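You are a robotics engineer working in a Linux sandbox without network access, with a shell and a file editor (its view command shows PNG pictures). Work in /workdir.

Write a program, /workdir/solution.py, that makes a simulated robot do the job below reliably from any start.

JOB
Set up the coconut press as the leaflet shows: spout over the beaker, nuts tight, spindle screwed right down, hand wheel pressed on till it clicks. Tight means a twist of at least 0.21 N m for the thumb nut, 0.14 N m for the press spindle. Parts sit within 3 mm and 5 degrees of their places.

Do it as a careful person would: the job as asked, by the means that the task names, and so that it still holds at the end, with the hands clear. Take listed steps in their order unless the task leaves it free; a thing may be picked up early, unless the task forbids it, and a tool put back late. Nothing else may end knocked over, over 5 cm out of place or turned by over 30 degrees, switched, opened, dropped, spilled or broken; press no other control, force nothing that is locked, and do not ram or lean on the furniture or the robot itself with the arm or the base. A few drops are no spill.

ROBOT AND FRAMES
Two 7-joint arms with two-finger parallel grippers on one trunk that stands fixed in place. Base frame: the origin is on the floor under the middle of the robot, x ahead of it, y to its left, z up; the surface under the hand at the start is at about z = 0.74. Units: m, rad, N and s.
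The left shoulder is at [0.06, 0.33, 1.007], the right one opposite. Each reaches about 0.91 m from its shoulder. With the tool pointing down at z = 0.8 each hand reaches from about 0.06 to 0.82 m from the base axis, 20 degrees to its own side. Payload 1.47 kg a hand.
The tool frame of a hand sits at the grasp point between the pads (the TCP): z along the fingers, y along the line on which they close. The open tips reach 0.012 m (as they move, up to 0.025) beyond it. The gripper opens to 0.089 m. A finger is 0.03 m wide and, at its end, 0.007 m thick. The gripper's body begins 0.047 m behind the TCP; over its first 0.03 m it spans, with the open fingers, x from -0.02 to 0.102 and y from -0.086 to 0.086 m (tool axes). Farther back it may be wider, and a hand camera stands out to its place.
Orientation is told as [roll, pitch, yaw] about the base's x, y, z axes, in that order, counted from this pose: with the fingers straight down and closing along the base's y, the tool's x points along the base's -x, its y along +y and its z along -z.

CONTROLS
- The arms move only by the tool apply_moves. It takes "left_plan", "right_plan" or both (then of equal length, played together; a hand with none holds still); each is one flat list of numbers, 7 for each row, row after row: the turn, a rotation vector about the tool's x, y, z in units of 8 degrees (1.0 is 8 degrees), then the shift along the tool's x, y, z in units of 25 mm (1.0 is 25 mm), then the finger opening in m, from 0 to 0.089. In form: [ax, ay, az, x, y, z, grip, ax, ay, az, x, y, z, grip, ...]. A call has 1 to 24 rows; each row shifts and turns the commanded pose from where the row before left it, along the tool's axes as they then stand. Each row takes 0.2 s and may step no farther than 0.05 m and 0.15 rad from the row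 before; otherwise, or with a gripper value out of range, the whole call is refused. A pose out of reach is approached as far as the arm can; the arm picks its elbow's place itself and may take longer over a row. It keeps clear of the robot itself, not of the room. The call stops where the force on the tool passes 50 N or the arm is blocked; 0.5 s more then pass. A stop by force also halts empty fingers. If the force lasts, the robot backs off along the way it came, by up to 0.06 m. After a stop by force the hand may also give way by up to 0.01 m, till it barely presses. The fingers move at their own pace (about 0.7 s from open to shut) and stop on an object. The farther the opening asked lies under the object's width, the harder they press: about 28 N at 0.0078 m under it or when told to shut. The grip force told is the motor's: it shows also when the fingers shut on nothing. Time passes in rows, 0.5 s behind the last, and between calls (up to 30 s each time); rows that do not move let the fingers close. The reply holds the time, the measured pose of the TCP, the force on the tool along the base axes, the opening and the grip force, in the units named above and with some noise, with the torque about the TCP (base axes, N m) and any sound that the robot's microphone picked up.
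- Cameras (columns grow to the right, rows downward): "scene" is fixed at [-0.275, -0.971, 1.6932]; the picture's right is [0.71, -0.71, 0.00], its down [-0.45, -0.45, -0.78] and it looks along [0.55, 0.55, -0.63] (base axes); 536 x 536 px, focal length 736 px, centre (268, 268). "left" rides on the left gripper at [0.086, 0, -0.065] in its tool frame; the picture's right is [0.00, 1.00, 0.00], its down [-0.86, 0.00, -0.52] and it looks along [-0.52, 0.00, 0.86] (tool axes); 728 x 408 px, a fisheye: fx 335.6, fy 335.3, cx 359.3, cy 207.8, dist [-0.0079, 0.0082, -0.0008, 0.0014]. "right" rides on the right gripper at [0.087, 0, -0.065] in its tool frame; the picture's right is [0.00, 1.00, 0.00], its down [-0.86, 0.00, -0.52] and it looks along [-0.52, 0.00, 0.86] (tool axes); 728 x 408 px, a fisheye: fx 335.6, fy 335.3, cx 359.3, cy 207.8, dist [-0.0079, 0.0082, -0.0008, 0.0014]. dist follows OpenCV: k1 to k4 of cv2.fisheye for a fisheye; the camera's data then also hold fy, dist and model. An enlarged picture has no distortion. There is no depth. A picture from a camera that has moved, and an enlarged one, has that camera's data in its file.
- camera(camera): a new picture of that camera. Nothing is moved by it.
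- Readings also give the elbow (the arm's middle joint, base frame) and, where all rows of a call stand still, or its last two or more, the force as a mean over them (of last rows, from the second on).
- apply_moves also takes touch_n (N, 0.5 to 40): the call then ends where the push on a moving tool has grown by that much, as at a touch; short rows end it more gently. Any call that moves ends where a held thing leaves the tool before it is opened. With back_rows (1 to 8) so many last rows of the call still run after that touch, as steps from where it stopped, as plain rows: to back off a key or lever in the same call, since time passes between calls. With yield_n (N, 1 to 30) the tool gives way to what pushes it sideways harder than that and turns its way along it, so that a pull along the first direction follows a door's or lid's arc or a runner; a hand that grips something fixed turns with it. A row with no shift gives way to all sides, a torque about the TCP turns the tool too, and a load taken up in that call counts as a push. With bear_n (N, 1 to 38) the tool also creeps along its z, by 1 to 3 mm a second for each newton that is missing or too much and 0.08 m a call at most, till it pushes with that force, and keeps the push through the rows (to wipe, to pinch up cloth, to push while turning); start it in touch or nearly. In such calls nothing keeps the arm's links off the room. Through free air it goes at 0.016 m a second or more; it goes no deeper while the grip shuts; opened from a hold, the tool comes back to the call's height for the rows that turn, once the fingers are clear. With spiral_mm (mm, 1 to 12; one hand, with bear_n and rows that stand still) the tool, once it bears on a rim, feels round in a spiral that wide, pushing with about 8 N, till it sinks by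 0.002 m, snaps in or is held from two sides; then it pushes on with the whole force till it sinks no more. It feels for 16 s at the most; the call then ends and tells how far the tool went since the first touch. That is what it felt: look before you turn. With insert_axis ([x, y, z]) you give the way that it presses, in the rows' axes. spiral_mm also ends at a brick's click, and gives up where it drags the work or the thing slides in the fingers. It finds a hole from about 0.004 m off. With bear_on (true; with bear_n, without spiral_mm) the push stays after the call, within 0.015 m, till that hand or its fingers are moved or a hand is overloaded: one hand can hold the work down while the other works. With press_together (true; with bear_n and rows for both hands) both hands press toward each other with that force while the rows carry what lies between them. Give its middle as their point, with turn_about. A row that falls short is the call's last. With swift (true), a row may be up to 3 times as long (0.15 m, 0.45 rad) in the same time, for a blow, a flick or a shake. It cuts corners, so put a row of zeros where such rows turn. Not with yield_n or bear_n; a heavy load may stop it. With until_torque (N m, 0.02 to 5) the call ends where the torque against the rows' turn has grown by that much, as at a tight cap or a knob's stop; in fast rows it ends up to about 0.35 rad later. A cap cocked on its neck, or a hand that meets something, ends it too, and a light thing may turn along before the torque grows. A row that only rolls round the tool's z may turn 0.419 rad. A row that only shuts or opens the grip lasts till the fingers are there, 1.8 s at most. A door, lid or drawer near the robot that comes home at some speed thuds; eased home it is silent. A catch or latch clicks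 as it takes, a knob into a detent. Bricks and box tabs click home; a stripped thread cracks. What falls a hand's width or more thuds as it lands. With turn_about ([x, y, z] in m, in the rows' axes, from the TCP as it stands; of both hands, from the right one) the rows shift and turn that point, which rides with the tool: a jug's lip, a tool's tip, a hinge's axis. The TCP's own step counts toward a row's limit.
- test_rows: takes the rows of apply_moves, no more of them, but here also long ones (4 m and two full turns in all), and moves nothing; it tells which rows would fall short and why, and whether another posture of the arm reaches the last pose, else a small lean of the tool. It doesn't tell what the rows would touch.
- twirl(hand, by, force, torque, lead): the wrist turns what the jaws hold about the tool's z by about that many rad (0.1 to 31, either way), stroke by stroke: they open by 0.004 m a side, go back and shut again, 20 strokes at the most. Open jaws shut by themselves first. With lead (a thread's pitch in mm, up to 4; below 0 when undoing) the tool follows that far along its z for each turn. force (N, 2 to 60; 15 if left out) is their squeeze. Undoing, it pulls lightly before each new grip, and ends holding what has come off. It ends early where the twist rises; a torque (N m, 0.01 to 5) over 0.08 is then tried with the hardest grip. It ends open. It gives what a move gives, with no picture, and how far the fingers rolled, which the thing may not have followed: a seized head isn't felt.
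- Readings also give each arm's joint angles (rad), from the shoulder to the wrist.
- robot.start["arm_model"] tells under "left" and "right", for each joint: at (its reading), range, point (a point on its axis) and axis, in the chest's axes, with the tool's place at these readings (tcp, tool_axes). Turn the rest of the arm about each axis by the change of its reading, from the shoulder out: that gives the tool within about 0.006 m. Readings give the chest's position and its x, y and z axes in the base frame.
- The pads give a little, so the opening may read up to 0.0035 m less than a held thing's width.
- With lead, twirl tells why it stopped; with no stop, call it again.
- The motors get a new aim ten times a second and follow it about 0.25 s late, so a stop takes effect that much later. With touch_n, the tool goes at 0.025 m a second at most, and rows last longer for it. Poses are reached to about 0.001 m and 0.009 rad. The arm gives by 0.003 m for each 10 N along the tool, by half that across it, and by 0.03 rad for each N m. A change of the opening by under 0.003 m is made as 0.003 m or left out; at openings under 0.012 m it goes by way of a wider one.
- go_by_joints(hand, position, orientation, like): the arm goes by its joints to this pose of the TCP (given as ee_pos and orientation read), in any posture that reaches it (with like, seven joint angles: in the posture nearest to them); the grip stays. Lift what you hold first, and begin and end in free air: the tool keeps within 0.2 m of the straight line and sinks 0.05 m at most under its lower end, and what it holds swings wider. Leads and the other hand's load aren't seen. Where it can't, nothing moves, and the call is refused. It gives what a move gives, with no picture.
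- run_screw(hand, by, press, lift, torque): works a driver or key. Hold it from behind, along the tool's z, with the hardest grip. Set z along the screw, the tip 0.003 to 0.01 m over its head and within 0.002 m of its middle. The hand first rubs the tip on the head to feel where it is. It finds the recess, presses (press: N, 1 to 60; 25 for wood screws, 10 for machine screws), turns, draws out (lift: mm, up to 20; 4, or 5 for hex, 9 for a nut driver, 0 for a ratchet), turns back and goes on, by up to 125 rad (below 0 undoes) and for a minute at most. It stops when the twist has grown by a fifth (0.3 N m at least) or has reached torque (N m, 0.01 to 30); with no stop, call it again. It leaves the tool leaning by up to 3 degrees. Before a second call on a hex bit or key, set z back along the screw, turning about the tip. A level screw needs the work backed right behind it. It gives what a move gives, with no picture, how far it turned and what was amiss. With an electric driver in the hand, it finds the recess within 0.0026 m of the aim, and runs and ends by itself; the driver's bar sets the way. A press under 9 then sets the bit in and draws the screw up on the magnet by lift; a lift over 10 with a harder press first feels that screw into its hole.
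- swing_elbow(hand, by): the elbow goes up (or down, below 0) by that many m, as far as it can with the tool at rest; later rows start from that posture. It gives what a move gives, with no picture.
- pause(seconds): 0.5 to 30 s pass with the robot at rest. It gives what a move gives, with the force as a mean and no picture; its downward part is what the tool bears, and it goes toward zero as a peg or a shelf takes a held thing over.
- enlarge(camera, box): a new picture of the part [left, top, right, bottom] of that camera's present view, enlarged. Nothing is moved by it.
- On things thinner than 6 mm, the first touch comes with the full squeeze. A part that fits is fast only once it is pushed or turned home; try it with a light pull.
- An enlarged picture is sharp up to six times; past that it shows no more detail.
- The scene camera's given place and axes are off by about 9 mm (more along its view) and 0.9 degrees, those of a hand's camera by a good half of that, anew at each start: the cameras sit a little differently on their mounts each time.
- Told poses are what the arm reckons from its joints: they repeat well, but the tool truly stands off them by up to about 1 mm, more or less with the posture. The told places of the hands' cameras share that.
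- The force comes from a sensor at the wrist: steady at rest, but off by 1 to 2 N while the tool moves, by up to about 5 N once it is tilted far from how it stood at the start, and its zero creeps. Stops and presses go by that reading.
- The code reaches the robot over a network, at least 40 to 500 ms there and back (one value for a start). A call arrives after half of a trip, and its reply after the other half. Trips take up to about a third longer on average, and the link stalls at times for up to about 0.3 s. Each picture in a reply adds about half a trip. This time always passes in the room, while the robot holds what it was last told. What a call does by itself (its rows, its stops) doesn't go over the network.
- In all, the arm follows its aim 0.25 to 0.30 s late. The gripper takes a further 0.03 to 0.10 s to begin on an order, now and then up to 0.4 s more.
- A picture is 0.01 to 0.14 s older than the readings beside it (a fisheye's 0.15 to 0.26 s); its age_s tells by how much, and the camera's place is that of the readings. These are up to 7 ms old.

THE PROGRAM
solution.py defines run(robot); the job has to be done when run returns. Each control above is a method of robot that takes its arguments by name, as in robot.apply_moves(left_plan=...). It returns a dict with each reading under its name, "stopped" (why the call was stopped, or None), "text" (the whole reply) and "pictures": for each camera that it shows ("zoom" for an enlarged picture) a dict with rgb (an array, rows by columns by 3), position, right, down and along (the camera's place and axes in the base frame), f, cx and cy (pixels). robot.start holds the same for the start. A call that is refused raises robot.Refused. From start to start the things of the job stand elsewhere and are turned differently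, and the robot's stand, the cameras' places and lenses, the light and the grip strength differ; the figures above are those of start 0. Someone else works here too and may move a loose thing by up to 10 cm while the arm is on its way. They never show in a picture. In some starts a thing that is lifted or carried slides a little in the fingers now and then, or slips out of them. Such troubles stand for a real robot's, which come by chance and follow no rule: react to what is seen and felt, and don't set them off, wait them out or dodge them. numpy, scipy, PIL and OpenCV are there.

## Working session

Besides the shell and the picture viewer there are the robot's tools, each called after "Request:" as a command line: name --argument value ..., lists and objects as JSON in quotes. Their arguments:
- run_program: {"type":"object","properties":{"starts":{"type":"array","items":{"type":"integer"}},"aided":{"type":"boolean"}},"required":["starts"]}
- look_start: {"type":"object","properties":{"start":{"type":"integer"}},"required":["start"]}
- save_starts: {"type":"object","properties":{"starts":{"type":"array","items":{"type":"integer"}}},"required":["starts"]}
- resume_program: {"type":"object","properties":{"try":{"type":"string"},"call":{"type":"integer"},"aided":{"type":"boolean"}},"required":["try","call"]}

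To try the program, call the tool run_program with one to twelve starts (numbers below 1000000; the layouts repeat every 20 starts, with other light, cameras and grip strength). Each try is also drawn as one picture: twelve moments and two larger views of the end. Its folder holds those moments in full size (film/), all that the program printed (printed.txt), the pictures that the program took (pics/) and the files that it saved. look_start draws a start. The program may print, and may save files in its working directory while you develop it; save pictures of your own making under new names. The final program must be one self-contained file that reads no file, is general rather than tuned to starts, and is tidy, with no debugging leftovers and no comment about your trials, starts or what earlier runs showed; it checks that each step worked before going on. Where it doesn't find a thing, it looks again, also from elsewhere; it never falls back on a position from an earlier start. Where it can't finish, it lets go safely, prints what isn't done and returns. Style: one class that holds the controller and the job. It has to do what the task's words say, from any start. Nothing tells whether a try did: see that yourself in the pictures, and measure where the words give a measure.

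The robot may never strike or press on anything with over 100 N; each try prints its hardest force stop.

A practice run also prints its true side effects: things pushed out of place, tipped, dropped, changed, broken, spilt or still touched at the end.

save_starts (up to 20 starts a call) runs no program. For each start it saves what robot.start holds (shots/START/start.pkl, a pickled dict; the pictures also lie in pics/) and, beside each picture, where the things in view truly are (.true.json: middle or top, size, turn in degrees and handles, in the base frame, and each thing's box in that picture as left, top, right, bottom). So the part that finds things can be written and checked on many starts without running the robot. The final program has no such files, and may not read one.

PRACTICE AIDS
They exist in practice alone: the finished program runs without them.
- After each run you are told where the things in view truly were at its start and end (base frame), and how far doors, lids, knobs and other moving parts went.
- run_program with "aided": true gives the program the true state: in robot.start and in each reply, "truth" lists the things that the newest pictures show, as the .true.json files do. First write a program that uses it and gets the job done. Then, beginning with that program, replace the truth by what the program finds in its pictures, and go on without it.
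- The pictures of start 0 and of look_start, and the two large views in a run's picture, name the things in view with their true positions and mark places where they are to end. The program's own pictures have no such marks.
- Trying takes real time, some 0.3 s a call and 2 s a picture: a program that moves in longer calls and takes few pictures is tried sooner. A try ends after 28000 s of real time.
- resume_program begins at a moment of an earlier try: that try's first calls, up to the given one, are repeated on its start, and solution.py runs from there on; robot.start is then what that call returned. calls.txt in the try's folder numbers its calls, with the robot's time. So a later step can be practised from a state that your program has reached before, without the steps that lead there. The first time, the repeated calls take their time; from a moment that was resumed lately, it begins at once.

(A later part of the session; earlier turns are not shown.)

View /workdir/m.png

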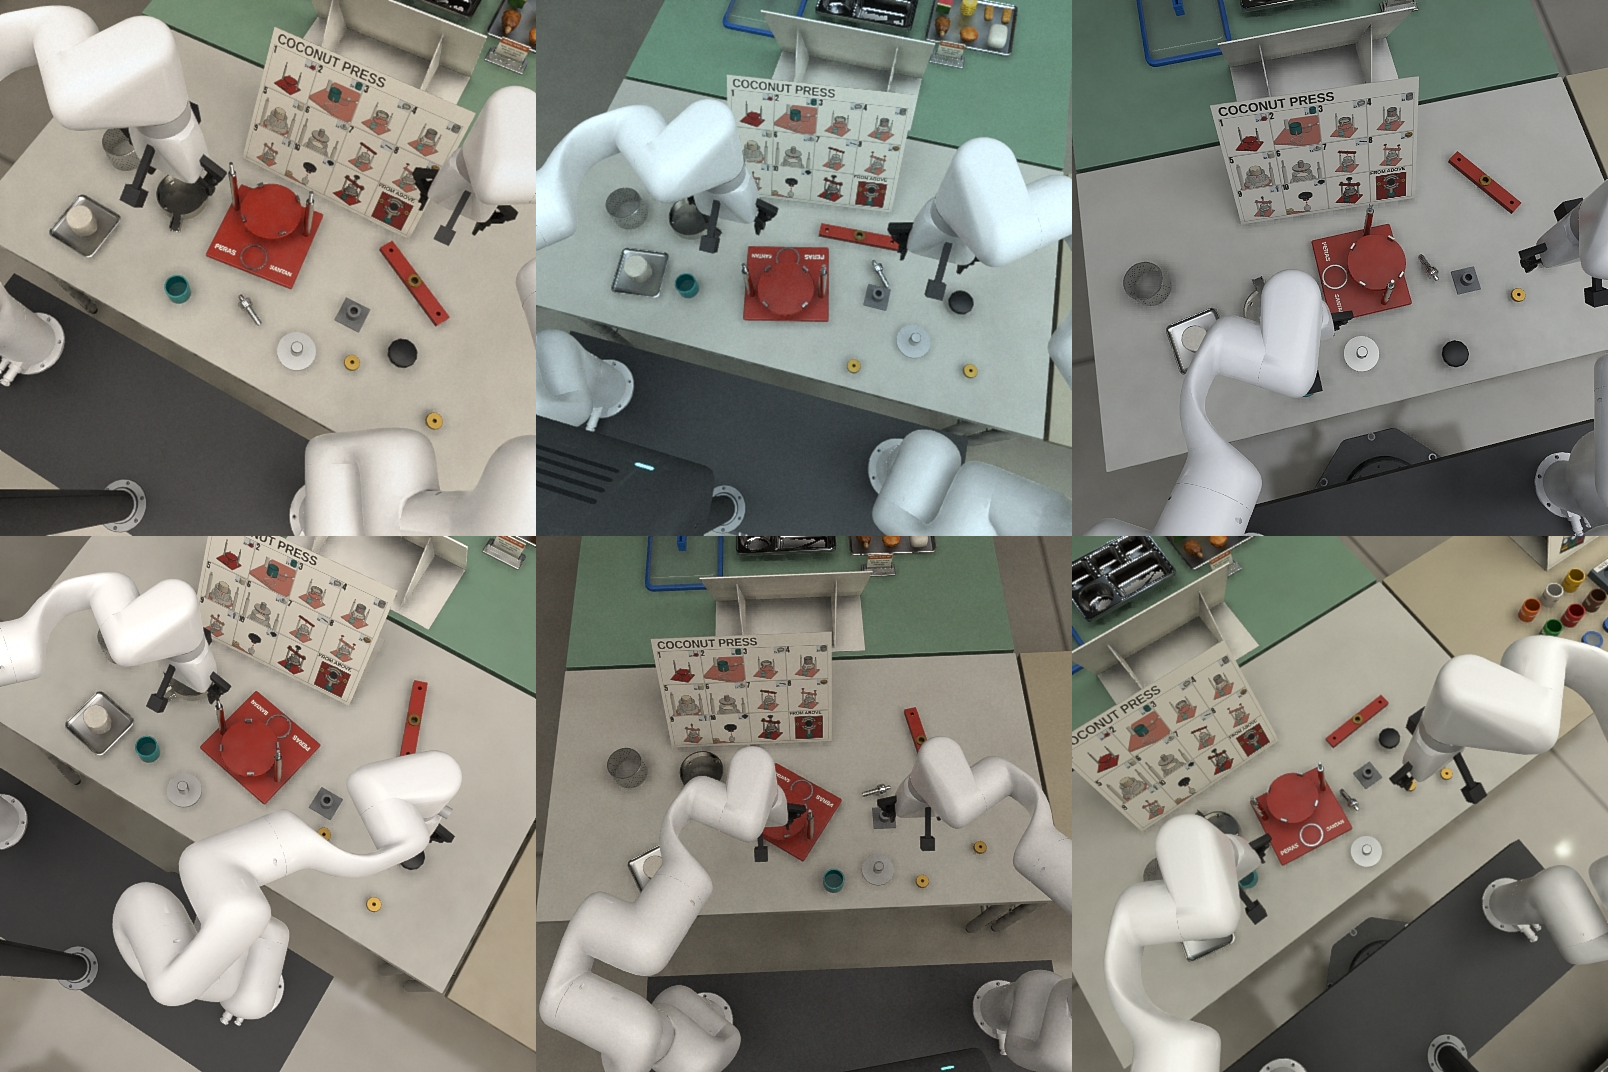

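```bash
cd /workdir; cat > solution.py <<'E'
import numpy as np
from PIL import Image
def run(robot):
    for i,b in enumerate([[245,25,475,240],[262,40,362,130],[350,65,470,165],[245,100,350,200],[330,130,450,240],[195,150,335,300],[225,280,285,340],[325,280,385,340],[265,320,425,380],[370,235,460,330],[45,110,225,310]]):
        r=robot.enlarge(camera='scene',box=b)
        print(r['text'], r['pictures']['zoom']['rgb'].shape, {k:v for k,v in r['pictures']['zoom'].items() if k!='rgb'})
E
```

```text
(no output)
```

Request:
run_program --starts '[1]' --aided true

```text
start 1: the program ran to its end; ended at 3 s after 11 calls; force stops 0; side effects: none; picture: runs/002_start1/film.png
truly, at the start (base frame, m): coconut press base middle [0.497, 0.034, 0.838], turned -84.0 degrees; milk beaker middle [0.295, 0.129, 0.76], turned 32.0 degrees; spout pan middle [0.477, 0.237, 0.753], turned -70.0 degrees; press basket middle [0.525, 0.417, 0.771], turned -145.0 degrees; grated coconut cake middle [0.326, 0.392, 0.768], turned -93.0 degrees; pressing plate middle [0.302, -0.145, 0.759], turned 150.0 degrees; cross bar middle [0.548, -0.291, 0.75], turned 60.0 degrees; thumb nut middle [0.332, -0.252, 0.748], turned -173.0 degrees; thumb nut middle [0.307, -0.437, 0.748], turned 38.0 degrees; press spindle middle [0.33, -0.021, 0.752], turned -116.0 degrees; hand wheel middle [0.394, -0.33, 0.756], turned -144.0 degrees; spindle holder middle [0.425, -0.21, 0.755], turned -90.0 degrees; leaflet middle [0.736, -0.035, 0.873], turned -91.0 degrees
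truly, at the end (base frame, m): coconut press base middle [0.497, 0.034, 0.838], turned -84.0 degrees; milk beaker middle [0.295, 0.129, 0.76], turned 32.0 degrees; spout pan middle [0.477, 0.237, 0.753], turned -70.0 degrees; press basket middle [0.525, 0.417, 0.771], turned -145.0 degrees; grated coconut cake middle [0.326, 0.392, 0.768], turned -93.0 degrees; pressing plate middle [0.302, -0.145, 0.759], turned 150.0 degrees; cross bar middle [0.548, -0.291, 0.75], turned 60.0 degrees; thumb nut middle [0.332, -0.252, 0.748], turned -173.0 degrees; thumb nut middle [0.307, -0.437, 0.748], turned 38.0 degrees; press spindle middle [0.33, -0.021, 0.752], turned -116.0 degrees; hand wheel middle [0.394, -0.33, 0.756], turned -144.0 degrees; spindle holder middle [0.425, -0.21, 0.755], turned -90.0 degrees; leaflet middle [0.736, -0.035, 0.873], turned -91.0 degrees
 -0.3684]), 'along': array([ 0.3238,  0.1757, -0.9297]), 'f': 2457.5, 'cx': -366.3, 'cy': 951.4, 'age_s': 0.061}
5.10 times; it has an f, cx and cy of its own (536, 536, 3) {'position': array([ 0.055 , -0.2285,  1.8271]), 'right': array([ 0.4769, -0.879 ,  0.    ]), 'down': array([-0.8171, -0.4433, -0.3684]), 'along': array([ 0.3238,  0.1757, -0.9297]), 'f': 2808.5, 'cx': 117.4, 'cy': 870.4, 'age_s': 0.075}
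4.47 times; it has an f, cx and cy of its own (536, 536, 3) {'position': array([ 0.055 , -0.2285,  1.8271]), 'right': array([ 0.4769, -0.879 ,  0.    ]), 'down': array([-0.8171, -0.4433, -0.3684]), 'along': array([ 0.3238,  0.1757, -0.9297]), 'f': 2457.5, 'cx': -276.9, 'cy': 638.7, 'age_s': 0.034}
3.57 times; it has an f, cx and cy of its own (536, 536, 3) {'position': array([ 0.055 , -0.2285,  1.8271]), 'right': array([ 0.4769, -0.879 ,  0.    ]), 'down': array([-0.8171, -0.4433, -0.3684]), 'along': array([ 0.3238,  0.1757, -0.9297]), 'f': 1966.0, 'cx': 278.7, 'cy': 421.7, 'age_s': 0.058}
8.93 times; it has an f, cx and cy of its own (536, 536, 3) {'position': array([ 0.055 , -0.2285,  1.8271]), 'right': array([ 0.4769, -0.879 ,  0.    ]), 'down': array([-0.8171, -0.4433, -0.3684]), 'along': array([ 0.3238,  0.1757, -0.9297]), 'f': 4915.0, 'cx': 384.1, 'cy': -107.2, 'age_s': 0.083}
8.93 times; it has an f, cx and cy of its own (536, 536, 3) {'position': array([ 0.055 , -0.2285,  1.8271]), 'right': array([ 0.4769, -0.879 ,  0.    ]), 'down': array([-0.8171, -0.4433, -0.3684]), 'along': array([ 0.3238,  0.1757, -0.9297]), 'f': 4915.0, 'cx': -509.2, 'cy': -107.2, 'age_s': 0.098}
3.35 times; it has an f, cx and cy of its own (536, 536, 3) {'position': array([ 0.055 , -0.2285,  1.8271]), 'right': array([ 0.4769, -0.879 ,  0.    ]), 'down': array([-0.8171, -0.4433, -0.3684]), 'along': array([ 0.3238,  0.1757, -0.9297]), 'f': 1843.1, 'cx': 10.1, 'cy': -6.7, 'age_s': 0.056}
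5.64 times; it has an f, cx and cy of its own (536, 536, 3) {'position': array([ 0.055 , -0.2285,  1.8271]), 'right': array([ 0.4769, -0.879 ,  0.    ]), 'down': array([-0.8171, -0.4433, -0.3684]), 'along': array([ 0.3238,  0.1757, -0.9297]), 'f': 3104.2, 'cx': -561.4, 'cy': 186.2, 'age_s': 0.081}
2.68 times; it has an f, cx and cy of its own (536, 536, 3) {'position': array([ 0.055 , -0.2285,  1.8271]), 'right': array([ 0.4769, -0.879 ,  0.    ]), 'down': array([-0.8171, -0.4433, -0.3684]), 'along': array([ 0.3238,  0.1757, -0.9297]), 'f': 1474.5, 'cx': 624.4, 'cy': 423.4, 'age_s': 0.039}
```

Request:
look_start --start 1

```text
time_s: 0.0
left_ee_pos: [0.3759, 0.1099, 1.1007]
left_orientation: [0.0, 0.0, 0.0]
left_force: [0.0, 0.0, 0.0]
left_moment: [0.0, 0.0, 0.0]
left_finger_gap: 0.0888
left_finger_force: 0.1
left_joint angles: [1.054, -0.335, -0.361, 1.972, -0.117, 1.485, -2.421]
left_elbow: [0.0509, 0.3829, 1.2999]
right_ee_pos: [0.5796, -0.2837, 0.9979]
right_orientation: [0.0, 0.0, 0.0]
right_force: [0.0, 0.0, 0.0]
right_moment: [0.0, 0.0, 0.0]
right_finger_gap: 0.0888
right_finger_force: 0.0
right_joint angles: [-1.066, 0.634, 1.496, 1.724, -0.642, 1.403, -2.608]
right_elbow: [0.1909, -0.4601, 1.2409]
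chest position: [-0.0002, 0.0001, 1.0071]
chest axes: [[1.0, -0.0002, 0.0], [0.0002, 1.0, 0.0], [0.0, 0.0, 1.0]]
pictures: runs/003_start1/pics/000_scene.png, runs/003_start1/pics/000_right.png, runs/003_start1/pics/000_left.png
```

```bash
cd /workdir; ls -R runs/002_start1; cat runs/002_start1/calls.txt; cat > mont.py <<'E'
import sys
from PIL import Image
# usage: mont.py out cols files...
out=sys.argv[1]; n=int(sys.argv[2]); fs=sys.argv[3:]
ims=[Image.open(f).convert('RGB') for f in fs]
w=max(i.width for i in ims); h=max(i.height for i in ims)
W=Image.new('RGB',(w*n,h*((len(ims)+n-1)//n)))
for i,m in enumerate(ims): W.paste(m,(w*(i%n),h*(i//n)))
W.save(out)
E
python3 mont.py m.png 2 $(ls runs/002_start1/pics/*zoom.png | sed -n 2,5p);  python3 mont.py m2.png 3 $(ls runs/002_start1/pics/*zoom.png | sed -n 6,11p)
```

```text
runs/002_start1:
calls.txt
film
film.png
pics
printed.txt
solution.py

runs/002_start1/film:
00_0s.png
01_0s.png
02_0s.png
03_0s.png
04_0s.png
05_0s.png
06_3s.png
07_3s.png
08_3s.png
09_3s.png
10_3s.png
11_3s.png

runs/002_start1/pics:
000_left.json
000_left.png
000_right.json
000_right.png
000_scene.json
000_scene.png
001_zoom.json
001_zoom.png
002_zoom.json
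002_zoom.png
003_zoom.json
003_zoom.png
004_zoom.json
004_zoom.png
005_zoom.json
005_zoom.png
006_zoom.json
006_zoom.png
007_zoom.json
007_zoom.png
008_zoom.json
008_zoom.png
009_zoom.json
009_zoom.png
010_zoom.json
010_zoom.png
011_zoom.json
011_zoom.png
1 0.1 s enlarge
2 0.4 s enlarge
3 0.7 s enlarge
4 1.0 s enlarge
5 1.3 s enlarge
6 1.6 s enlarge
7 1.9 s enlarge
8 2.2 s enlarge
9 2.5 s enlarge
10 2.7 s enlarge
11 3.0 s enlarge
```

View /workdir/m.png

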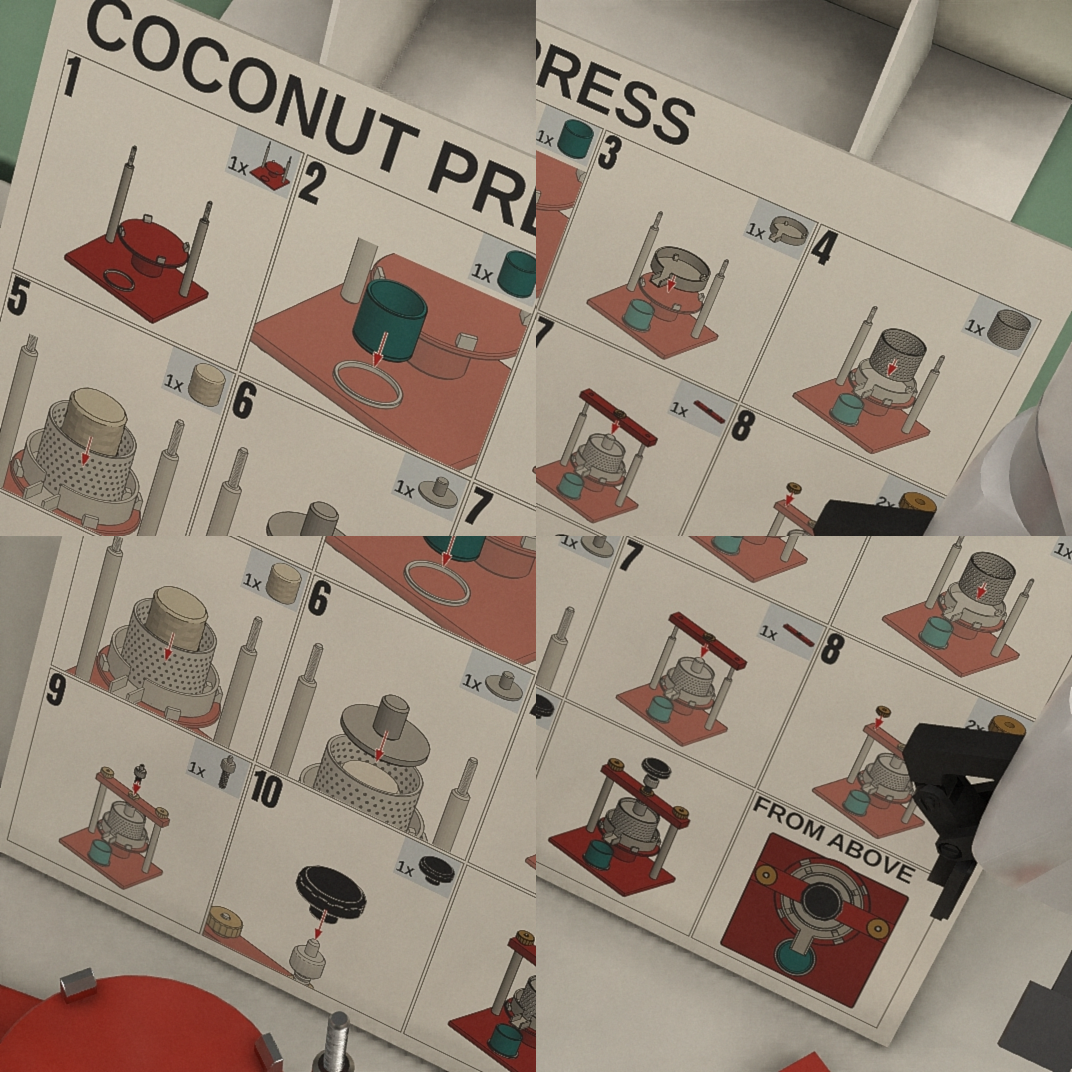

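View /workdir/m2.png

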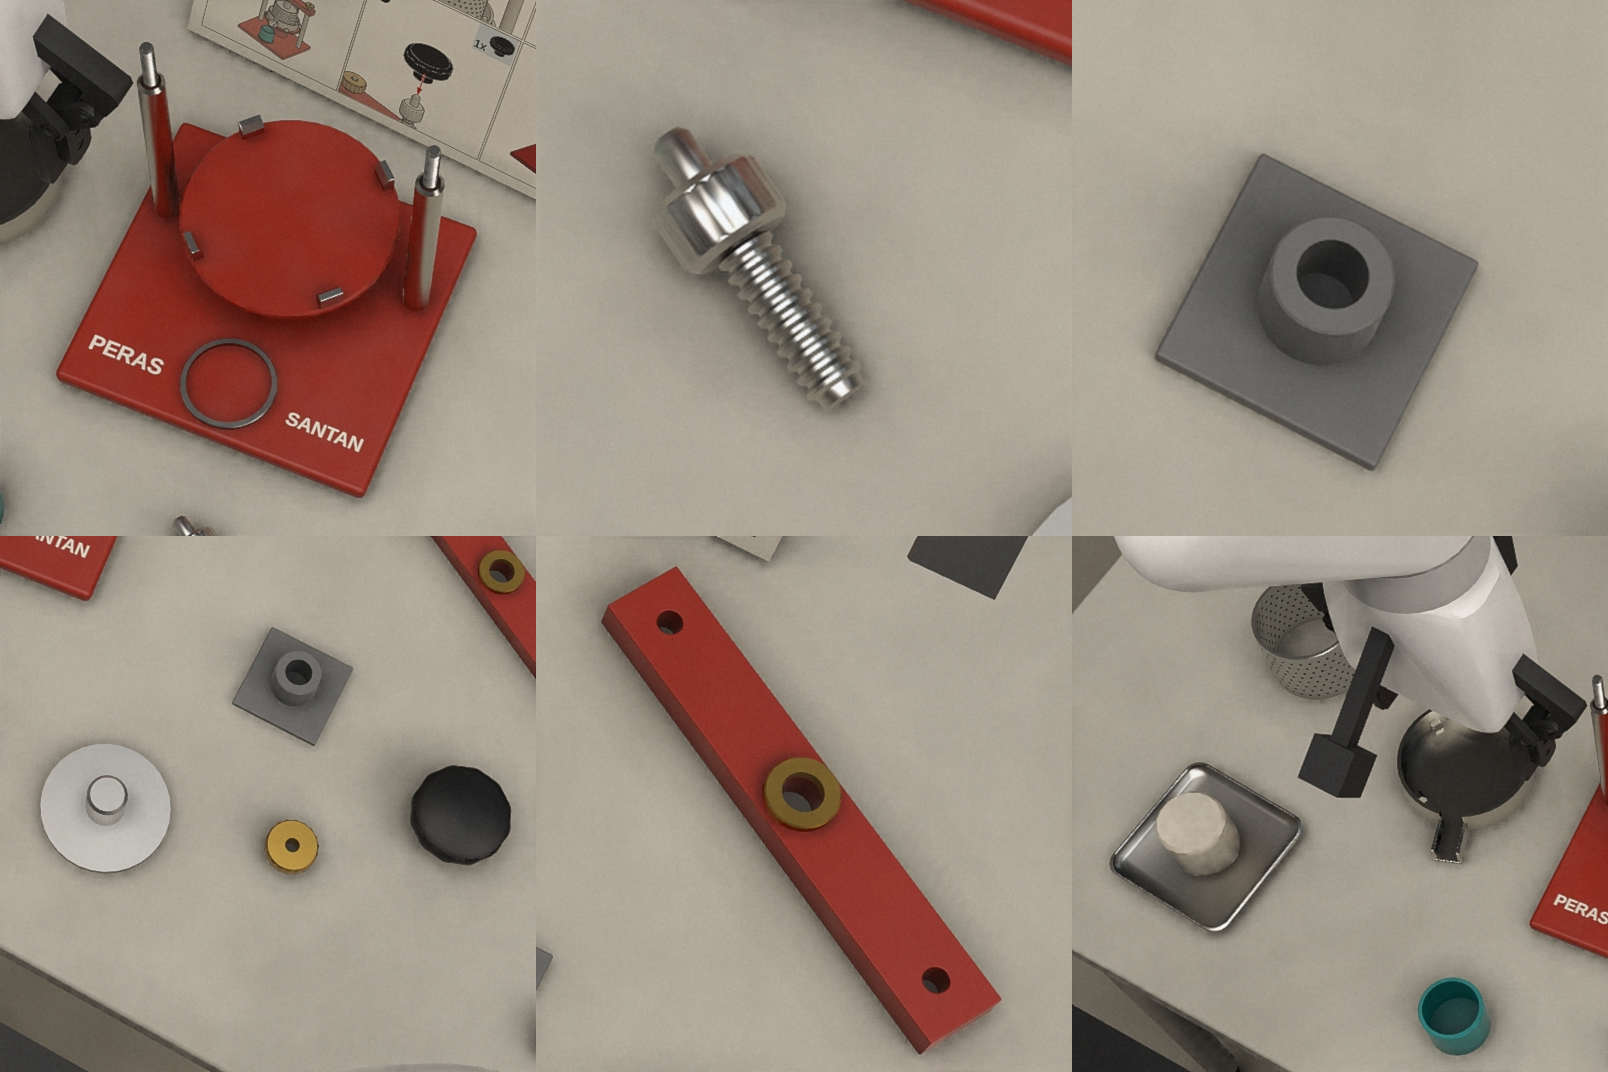

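View /workdir/runs/003_start1/pics/000_scene.png

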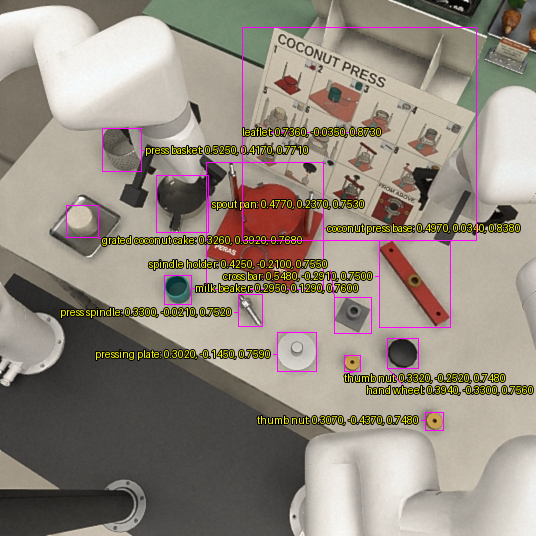

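```bash
cd /workdir; cat > dev0.py <<'E'
import numpy as np, time, pickle, os
from scipy.spatial.transform import Rotation as Rot
R0=np.diag([-1.,1.,-1.])
def down(yaw): return Rot.from_euler('z',yaw).as_matrix()@R0
class D:
    def __init__(s,robot):
        s.robot=robot; s.r=robot.start; s.log=[]
    def pose(s,h):
        return np.array(s.r[h+'_ee_pos']), Rot.from_euler('xyz',s.r[h+'_orientation']).as_matrix()@R0
    def go(s,h,p,R,g,step=0.04,**k):
        p0,Ra=s.pose(h); p=np.array(p,float)
        w=Rot.from_matrix(Ra.T@R).as_rotvec()
        n=int(max(1,np.ceil(np.linalg.norm(p-p0)/step),np.ceil(np.linalg.norm(w)/0.14)))
        rows=[];Rc=Ra
        for i in range(n):
            rows.append(list(w/n/np.radians(8))+list(Rc.T@(p-p0)/n/0.025)+[g])
            Rc=Rc@Rot.from_rotvec(w/n).as_matrix()
        for i in range(0,n,24):
            t=time.time()
            s.r=s.robot.apply_moves(**{h+'_plan':[float(x) for r in rows[i:i+24] for x in r]},**k)
            if s.r['stopped']: break
        p1,R1=s.pose(h)
        print('go',h,n,'err',np.round((p1-p)*1000,1),np.round(Rot.from_matrix(R.T@R1).as_rotvec(),4),s.r['stopped'],list(s.r['pictures']),round(time.time()-t,2),s.r['time_s'],s.r[h+'_joint angles'])
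        return s.r
    def pic(s,h,box=None,tag=''):
        t=time.time()
        r=s.robot.camera(camera=h) if box is None else s.robot.enlarge(camera=h,box=box)
        pc=r['pictures'][h if box is None else 'zoom']
        s.log.append(dict(tag=tag,cam=h,box=box,pic=pc,state={k:v for k,v in s.r.items() if k not in('pictures',)},truth=r.get('truth')))
        print('pic',tag,round(time.time()-t,2),pc['rgb'].shape,{k:v for k,v in pc.items() if k!='rgb'},list(r))
        return pc
    def save(s): pickle.dump(s.log,open('log.pkl','wb'))
E
cat dev0.py > solution.py; cat >> solution.py <<'E'
def run(robot):
    d=D(robot); print(os.getcwd(), os.path.exists('/workdir/dev0.py'))
    print(robot.start['truth'])
    d.go('left',[0.35,0.45,1.1],down(0),0.089)
    print(d.r['text'])
    d.go('right',[0.5,0.0,1.02],down(0),0.089)
    d.pic('right',tag='a')
    d.pic('right',[0,0,728,408],tag='a')
    d.pic('right',[214,0,514,300],tag='a')
    d.pic('right',[150,230,300,380],tag='a')
    d.go('right',[0.5,0.0,1.02],down(0),0.04)
    d.pic('right',tag='b')
    d.go('right',[0.5,0.0,1.02],down(1.5),0.0)
    d.pic('right',tag='c')
    d.pic('scene',tag='c')
    d.go('right',[0.5,0.0,1.02],down(0),0.0)
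    d.go('right',[0.5,0.0,1.02],down(-1.5),0.089)
    d.pic('right',tag='c')
    print(robot.test_rows(right_plan=[0,0,10,0,0,0,0.05,0,0,10,0,0,0,0.05,0,0,10,0,0,0,0.05]))
    print(robot.twirl(hand='right',by=3.0)['text'])
    d.save()
E
```

```text
(no output)
```

Request:
run_program --starts '[1]' --aided true

```text
start 1: the program ran to its end; ended at 22 s after 16 calls; force stops 0; side effects: none; picture: runs/004_start1/film.png
truly, at the start (base frame, m): coconut press base middle [0.497, 0.034, 0.838], turned -84.0 degrees; milk beaker middle [0.295, 0.129, 0.76], turned 32.0 degrees; spout pan middle [0.477, 0.237, 0.753], turned -70.0 degrees; press basket middle [0.525, 0.417, 0.771], turned -145.0 degrees; grated coconut cake middle [0.326, 0.392, 0.768], turned -93.0 degrees; pressing plate middle [0.302, -0.145, 0.759], turned 150.0 degrees; cross bar middle [0.548, -0.291, 0.75], turned 60.0 degrees; thumb nut middle [0.332, -0.252, 0.748], turned -173.0 degrees; thumb nut middle [0.307, -0.437, 0.748], turned 38.0 degrees; press spindle middle [0.33, -0.021, 0.752], turned -116.0 degrees; hand wheel middle [0.394, -0.33, 0.756], turned -144.0 degrees; spindle holder middle [0.425, -0.21, 0.755], turned -90.0 degrees; leaflet middle [0.736, -0.035, 0.873], turned -91.0 degrees
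truly, at the end (base frame, m): coconut press base middle [0.497, 0.034, 0.838], turned -84.0 degrees; milk beaker middle [0.295, 0.129, 0.76], turned 32.0 degrees; spout pan middle [0.477, 0.237, 0.753], turned -70.0 degrees; press basket middle [0.525, 0.417, 0.771], turned -145.0 degrees; grated coconut cake middle [0.326, 0.392, 0.768], turned -93.0 degrees; pressing plate middle [0.302, -0.145, 0.759], turned 150.0 degrees; cross bar middle [0.548, -0.291, 0.75], turned 60.0 degrees; thumb nut middle [0.332, -0.252, 0.748], turned -173.0 degrees; thumb nut middle [0.307, -0.437, 0.748], turned 38.0 degrees; press spindle middle [0.33, -0.021, 0.752], turned -116.0 degrees; hand wheel middle [0.394, -0.33, 0.756], turned -144.0 degrees; leaflet middle [0.736, -0.035, 0.873], turned -91.0 degrees; spindle holder middle [0.425, -0.21, 0.755], turned -90.0 degrees; coconut dish middle [0.326, 0.392, 0.745], turned -93.0 degrees
: -70.0, 'tilt': 0, 'foot_top_z': [0.74, 0.766]}, {'name': 'press basket', 'centre': [0.525, 0.417, 0.771], 'size': [0.086, 0.086, 0.062], 'yaw': -145.0, 'tilt': 0, 'foot_top_z': [0.74, 0.802]}, {'name': 'grated coconut cake', 'centre': [0.326, 0.392, 0.768], 'size': [0.055, 0.054, 0.048], 'yaw': -93.0, 'tilt': 0, 'foot_top_z': [0.744, 0.792]}, {'name': 'pressing plate', 'centre': [0.302, -0.145, 0.759], 'size': [0.078, 0.078, 0.038], 'yaw': 150.0, 'tilt': 0, 'foot_top_z': [0.74, 0.778]}, {'name': 'cross bar', 'centre': [0.548, -0.291, 0.75], 'size': [0.2, 0.032, 0.021], 'yaw': 60.0, 'tilt': 0, 'foot_top_z': [0.74, 0.761]}, {'name': 'thumb nut', 'centre': [0.332, -0.252, 0.748], 'size': [0.03, 0.03, 0.016], 'yaw': -173.0, 'tilt': 0, 'foot_top_z': [0.74, 0.756]}, {'name': 'thumb nut', 'centre': [0.307, -0.437, 0.748], 'size': [0.03, 0.03, 0.016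], 'yaw': 38.0, 'tilt': 0, 'foot_top_z': [0.74, 0.756]}, {'name': 'press spindle', 'centre': [0.33, -0.021, 0.752], 'size': [0.027, 0.027, 0.073], 'yaw': -116.0, 'tilt': 81, 'foot_top_z': [0.733, 0.772]}, {'name': 'hand wheel', 'centre': [0.394, -0.33, 0.756], 'size': [0.056, 0.056, 0.032], 'yaw': -144.0, 'tilt': 0, 'foot_top_z': [0.74, 0.772]}, {'name': 'leaflet', 'centre': [0.736, -0.035, 0.873], 'size': [0.42, 0.193, 0.265], 'yaw': -91.0, 'tilt': 0, 'foot_top_z': [0.74, 1.005]}, {'name': 'spindle holder', 'centre': [0.425, -0.21, 0.755], 'size': [0.056, 0.056, 0.03], 'yaw': -90.0, 'tilt': 0, 'foot_top_z': [0.74, 0.77]}, {'name': 'coconut dish', 'centre': [0.326, 0.392, 0.745], 'size': [0.12, 0.12, 0.01], 'yaw': -93.0, 'tilt': 0, 'foot_top_z': [0.74, 0.75]}], 'pictures': {}}
time_s: 21.6
left_ee_pos: [0.35, 0.4504, 1.0996]
left_orientation: [0.0, 0.0, 0.001]
left_force: [0.1, 0.0, -0.2]
left_mean force: [0.1, 0.02, -0.15]
left_moment: [-0.01, 0.02, 0.0]
left_finger_gap: 0.0888
left_finger_force: 0.1
left_joint angles: [0.906, -0.939, -0.731, 2.114, -0.583, 1.78, -2.862]
left_elbow: [-0.044, 0.5191, 1.2118]
right_ee_pos: [0.4999, -0.0, 1.0199]
right_orientation: [0.0, 0.0, -1.501]
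right_force: [0.0, -0.4, -0.1]
right_mean force: [-0.01, -0.24, 0.04]
right_moment: [0.05, -0.02, 0.0]
right_finger_gap: 0.0
right_finger_force: 22.7
right_joint angles: [-0.236, 1.326, 2.018, 1.473, -1.346, 2.028, -0.295]
right_elbow: [0.3421, -0.3489, 1.0999]
chest position: [-0.0002, 0.0001, 1.0071]
chest axes: [[1.0, 0.0, 0.0], [0.0, 1.0, 0.0], [0.0, 0.0, 1.0]]
fingers rolled: 0.0
strokes: 0
stopped: the jaws are shut, and hold nothing
```

```bash
cd /workdir; cat runs/004*/printed.txt | cut -c1-900; ls runs/004*/pics; python3 mont.py m.png 2 $(ls runs/004*/pics/*.png | tail -n +4)
```

```text
/workdir/runs/004_start1 True
[{'name': 'coconut press base', 'centre': [0.497, 0.034, 0.838], 'size': [0.2, 0.193, 0.196], 'yaw': -84.0, 'tilt': 0, 'foot_top_z': [0.74, 0.936]}, {'name': 'milk beaker', 'centre': [0.295, 0.129, 0.76], 'size': [0.05, 0.05, 0.041], 'yaw': 32.0, 'tilt': 0, 'foot_top_z': [0.74, 0.781]}, {'name': 'spout pan', 'centre': [0.477, 0.237, 0.753], 'size': [0.112, 0.142, 0.026], 'yaw': -70.0, 'tilt': 0, 'foot_top_z': [0.74, 0.766]}, {'name': 'press basket', 'centre': [0.525, 0.417, 0.771], 'size': [0.086, 0.086, 0.062], 'yaw': -145.0, 'tilt': 0, 'foot_top_z': [0.74, 0.802]}, {'name': 'grated coconut cake', 'centre': [0.326, 0.392, 0.768], 'size': [0.055, 0.054, 0.048], 'yaw': -93.0, 'tilt': 0, 'foot_top_z': [0.744, 0.792]}, {'name': 'pressing plate', 'centre': [0.302, -0.145, 0.759], 'size': [0.078, 0.078, 0.038], 'yaw': 150.0, 'tilt': 0, 'foot_top_z': [0.74, 0.778]}, {'name': 'cross bar', 'cent
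go left 9 err [ 0.2  0.6 -0.8] [0.004 0.    0.002] None [] 2.37 2.5 [0.906, -0.941, -0.735, 2.114, -0.583, 1.778, -2.862]
time_s: 2.5
left_ee_pos: [0.3502, 0.4506, 1.0992]
left_orientation: [-0.004, 0.0, -0.002]
left_force: [0.4, 0.0, 0.6]
left_moment: [0.01, 0.05, 0.0]
left_finger_gap: 0.0888
left_finger_force: 0.1
left_joint angles: [0.906, -0.941, -0.735, 2.114, -0.583, 1.778, -2.862]
left_elbow: [-0.044, 0.5199, 1.2109]
right_ee_pos: [0.5796, -0.284, 0.9977]
right_orientation: [0.0, 0.0, 0.0]
right_force: [0.1, 0.1, -0.1]
right_moment: [-0.01, 0.02, -0.01]
right_finger_gap: 0.0888
right_finger_force: 0.1
right_joint angles: [-1.068, 0.634, 1.496, 1.724, -0.642, 1.403, -2.608]
right_elbow: [0.1909, -0.4601, 1.2409]
left joints allow a turn about the tool's z of: [1.047, -6.283]
chest position: [-0.0002, 0.0, 1.0071]
chest axes: [[1.0, 0.0, 0.0], [0.0, 1.0, 0.0], [0.0, 0.0, 1.0]]
go right 8 err [-0.4  0.4  0. ] [0. 0. 0.] None [] 3.67 5.6 [-0.326, 0.59, 1.316, 1.546, -0.572, 1.452, -2.126]
pic a 1.65 (408, 728, 3) {'position': array([4.1430e-01, 3.0000e-04, 1.0852e+00]), 'right': array([ 3.e-04,  1.e+00, -5.e-04]), 'down': array([0.8555, 0.    , 0.5178]), 'along': array([ 5.178e-01, -6.000e-04, -8.555e-01]), 'f': 335.6, 'cx': 359.3, 'cy': 207.8, 'fy': 335.3, 'dist': array([-0.0079,  0.0082, -0.0008,  0.0014]), 'model': 'fisheye', 'age_s': 0.19} ['stopped', 'text', 'taken', 'truth', 'pictures']
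pic a 1.32 (728, 728, 3) {'position': array([4.1430e-01, 3.0000e-04, 1.0852e+00]), 'right': array([ 3.e-04,  1.e+00, -5.e-04]), 'down': array([0.8555, 0.    , 0.5178]), 'along': array([ 5.178e-01, -7.000e-04, -8.555e-01]), 'f': 169.7, 'cx': 363.9, 'cy': 363.9, 'age_s': 0.205} ['stopped', 'text', '0.51 times; it has an f, cx and cy of its own', 'truth', 'pictures']
pic a 1.27 (728, 728, 3) {'position': array([4.1430e-01, 3.0000e-04, 1.0853e+00]), 'right': array([ 4.e-04,  1.e+00, -5.e-04]), 'down': array([ 8.555e-01, -1.000e-04,  5.178e-01]), 'along': array([ 5.178e-01, -6.000e-04, -8.555e-01]), 'f': 647.4, 'cx': 350.5, 'cy': 518.7, 'age_s': 0.183} ['stopped', 'text', '1.93 times; it has an f, cx and cy of its own', 'truth', 'pictures']
pic a 1.18 (728, 728, 3) {'position': array([4.1440e-01, 3.0000e-04, 1.0853e+00]), 'right': array([ 4.e-04,  1.e+00, -5.e-04]), 'down': array([ 8.554e-01, -1.000e-04,  5.179e-01]), 'along': array([ 5.179e-01, -6.000e-04, -8.554e-01]), 'f': 1154.0, 'cx': 934.1, 'cy': -59.4, 'age_s': 0.185} ['stopped', 'text', '3.44 times; it has an f, cx and cy of its own', 'truth', 'pictures']
go right 1 err [-0.2  0.3  0.1] [0. 0. 0.] None [] 1.68 8.9 [-0.326, 0.588, 1.314, 1.546, -0.572, 1.452, -2.126]
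pic b 1.14 (408, 728, 3) {'position': array([4.1450e-01, 2.0000e-04, 1.0854e+00]), 'right': array([ 9.e-04,  1.e+00, -4.e-04]), 'down': array([ 8.554e-01, -6.000e-04,  5.179e-01]), 'along': array([ 5.179e-01, -8.000e-04, -8.554e-01]), 'f': 335.6, 'cx': 359.3, 'cy': 207.8, 'fy': 335.3, 'dist': array([-0.0079,  0.0082, -0.0008,  0.0014]), 'model': 'fisheye', 'age_s': 0.204} ['stopped', 'text', 'taken', 'truth', 'pictures']
go right 11 err [ 0.1 -0.3 -0.1] [0.    0.    0.221] None [] 3.24 12.1 [-0.187, 1.415, 2.115, 1.47, -1.452, 2.124, -3.061]
pic c 1.41 (408, 728, 3) {'position': array([ 0.4756, -0.0817,  1.0852]), 'right': array([-0.9577,  0.2879, -0.0021]), 'down': array([0.2454, 0.82  , 0.5172]), 'along': array([ 0.1506,  0.4947, -0.8559]), 'f': 335.6, 'cx': 359.3, 'cy': 207.8, 'fy': 335.3, 'dist': array([-0.0079,  0.0082, -0.0008,  0.0014]), 'model': 'fisheye', 'age_s': 0.196} ['stopped', 'text', 'taken', 'truth', 'pictures']
pic c 0.98 (536, 536, 3) {'position': array([ 0.055 , -0.2285,  1.8271]), 'right': array([ 0.4769, -0.879 ,  0.    ]), 'down': array([-0.8171, -0.4433, -0.3684]), 'along': array([ 0.3238,  0.1757, -0.9297]), 'f': 550.2, 'cx': 268.0, 'cy': 268.0, 'age_s': 0.043} ['stopped', 'text', 'taken', 'truth', 'pictures']
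go right 10 err [ 0.  -0.1  0.2] [0.002 0.    0.   ] None [] 3.84 15.3 [-0.204, 1.382, 2.079, 1.468, -1.414, 2.089, -1.785]
go right 11 err [-0.2 -0.  -0.2] [0.    0.    0.004] None [] 5.47 18.3 [-0.236, 1.326, 2.018, 1.473, -1.346, 2.028, -0.291]
pic c 1.51 (408, 728, 3) {'position': array([0.494 , 0.0853, 1.0852]), 'right': array([0.9977, 0.0684, 0.0017]), 'down': array([ 0.0576, -0.8538,  0.5174]), 'along': array([ 0.0368, -0.5161, -0.8558]), 'f': 335.6, 'cx': 359.3, 'cy': 207.8, 'fy': 335.3, 'dist': array([-0.0079,  0.0082, -0.0008,  0.0014]), 'model': 'fisheye', 'age_s': 0.2} ['stopped', 'text', 'taken', 'truth', 'pictures']
{'stopped': None, 'text': 'every row is in reach', 'every row is in reach': '', 'truth': [{'name': 'coconut press base', 'centre': [0.497, 0.034, 0.838], 'size': [0.2, 0.193, 0.196], 'yaw': -84.0, 'tilt': 0, 'foot_top_z': [0.74, 0.936]}, {'name': 'milk beaker', 'centre': [0.295, 0.129, 0.76], 'size': [0.05, 0.05, 0.041], 'yaw': 32.0, 'tilt': 0, 'foot_top_z': [0.74, 0.781]}, {'name': 'spout pan', 'centre': [0.477, 0.237, 0.753], 'size': [0.112, 0.142, 0.026], 'yaw': -70.0, 'tilt': 0, 'foot_top_z': [0.74, 0.766]}, {'name': 'press basket', 'centre': [0.525, 0.417, 0.771], 'size': [0.086, 0.086, 0.062], 'yaw': -145.0, 'tilt': 0, 'foot_top_z': [0.74, 0.802]}, {'name': 'grated coconut cake', 'centre': [0.326, 0.392, 0.768], 'size': [0.055, 0.054, 0.048], 'yaw': -93.0, 'tilt': 0, 'foot_top_z': [0.744, 0.792]}, {'name': 'pressing plate', 'centre': [0.302, -0.145, 0.759], 'size': [0.078, 0.078, 0
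time_s: 21.6
left_ee_pos: [0.35, 0.4504, 1.0996]
left_orientation: [0.0, 0.0, 0.001]
left_force: [0.1, 0.0, -0.2]
left_mean force: [0.1, 0.02, -0.15]
left_moment: [-0.01, 0.02, 0.0]
left_finger_gap: 0.0888
left_finger_force: 0.1
left_joint angles: [0.906, -0.939, -0.731, 2.114, -0.583, 1.78, -2.862]
left_elbow: [-0.044, 0.5191, 1.2118]
right_ee_pos: [0.4999, -0.0, 1.0199]
right_orientation: [0.0, 0.0, -1.501]
right_force: [0.0, -0.4, -0.1]
right_mean force: [-0.01, -0.24, 0.04]
right_moment: [0.05, -0.02, 0.0]
right_finger_gap: 0.0
right_finger_force: 22.7
right_joint angles: [-0.236, 1.326, 2.018, 1.473, -1.346, 2.028, -0.295]
right_elbow: [0.3421, -0.3489, 1.0999]
chest position: [-0.0002, 0.0001, 1.0071]
chest axes: [[1.0, 0.0, 0.0], [0.0, 1.0, 0.0], [0.0, 0.0, 1.0]]
fingers rolled: 0.0
strokes: 0
stopped: the jaws are shut, and hold nothing
000_left.json
000_left.png
000_right.json
000_right.png
000_scene.json
000_scene.png
004_right.json
004_right.png
005_zoom.json
005_zoom.png
006_zoom.json
006_zoom.png
007_zoom.json
007_zoom.png
009_right.json
009_right.png
012_right.json
012_right.png
013_scene.json
013_scene.png
017_right.json
017_right.png
```

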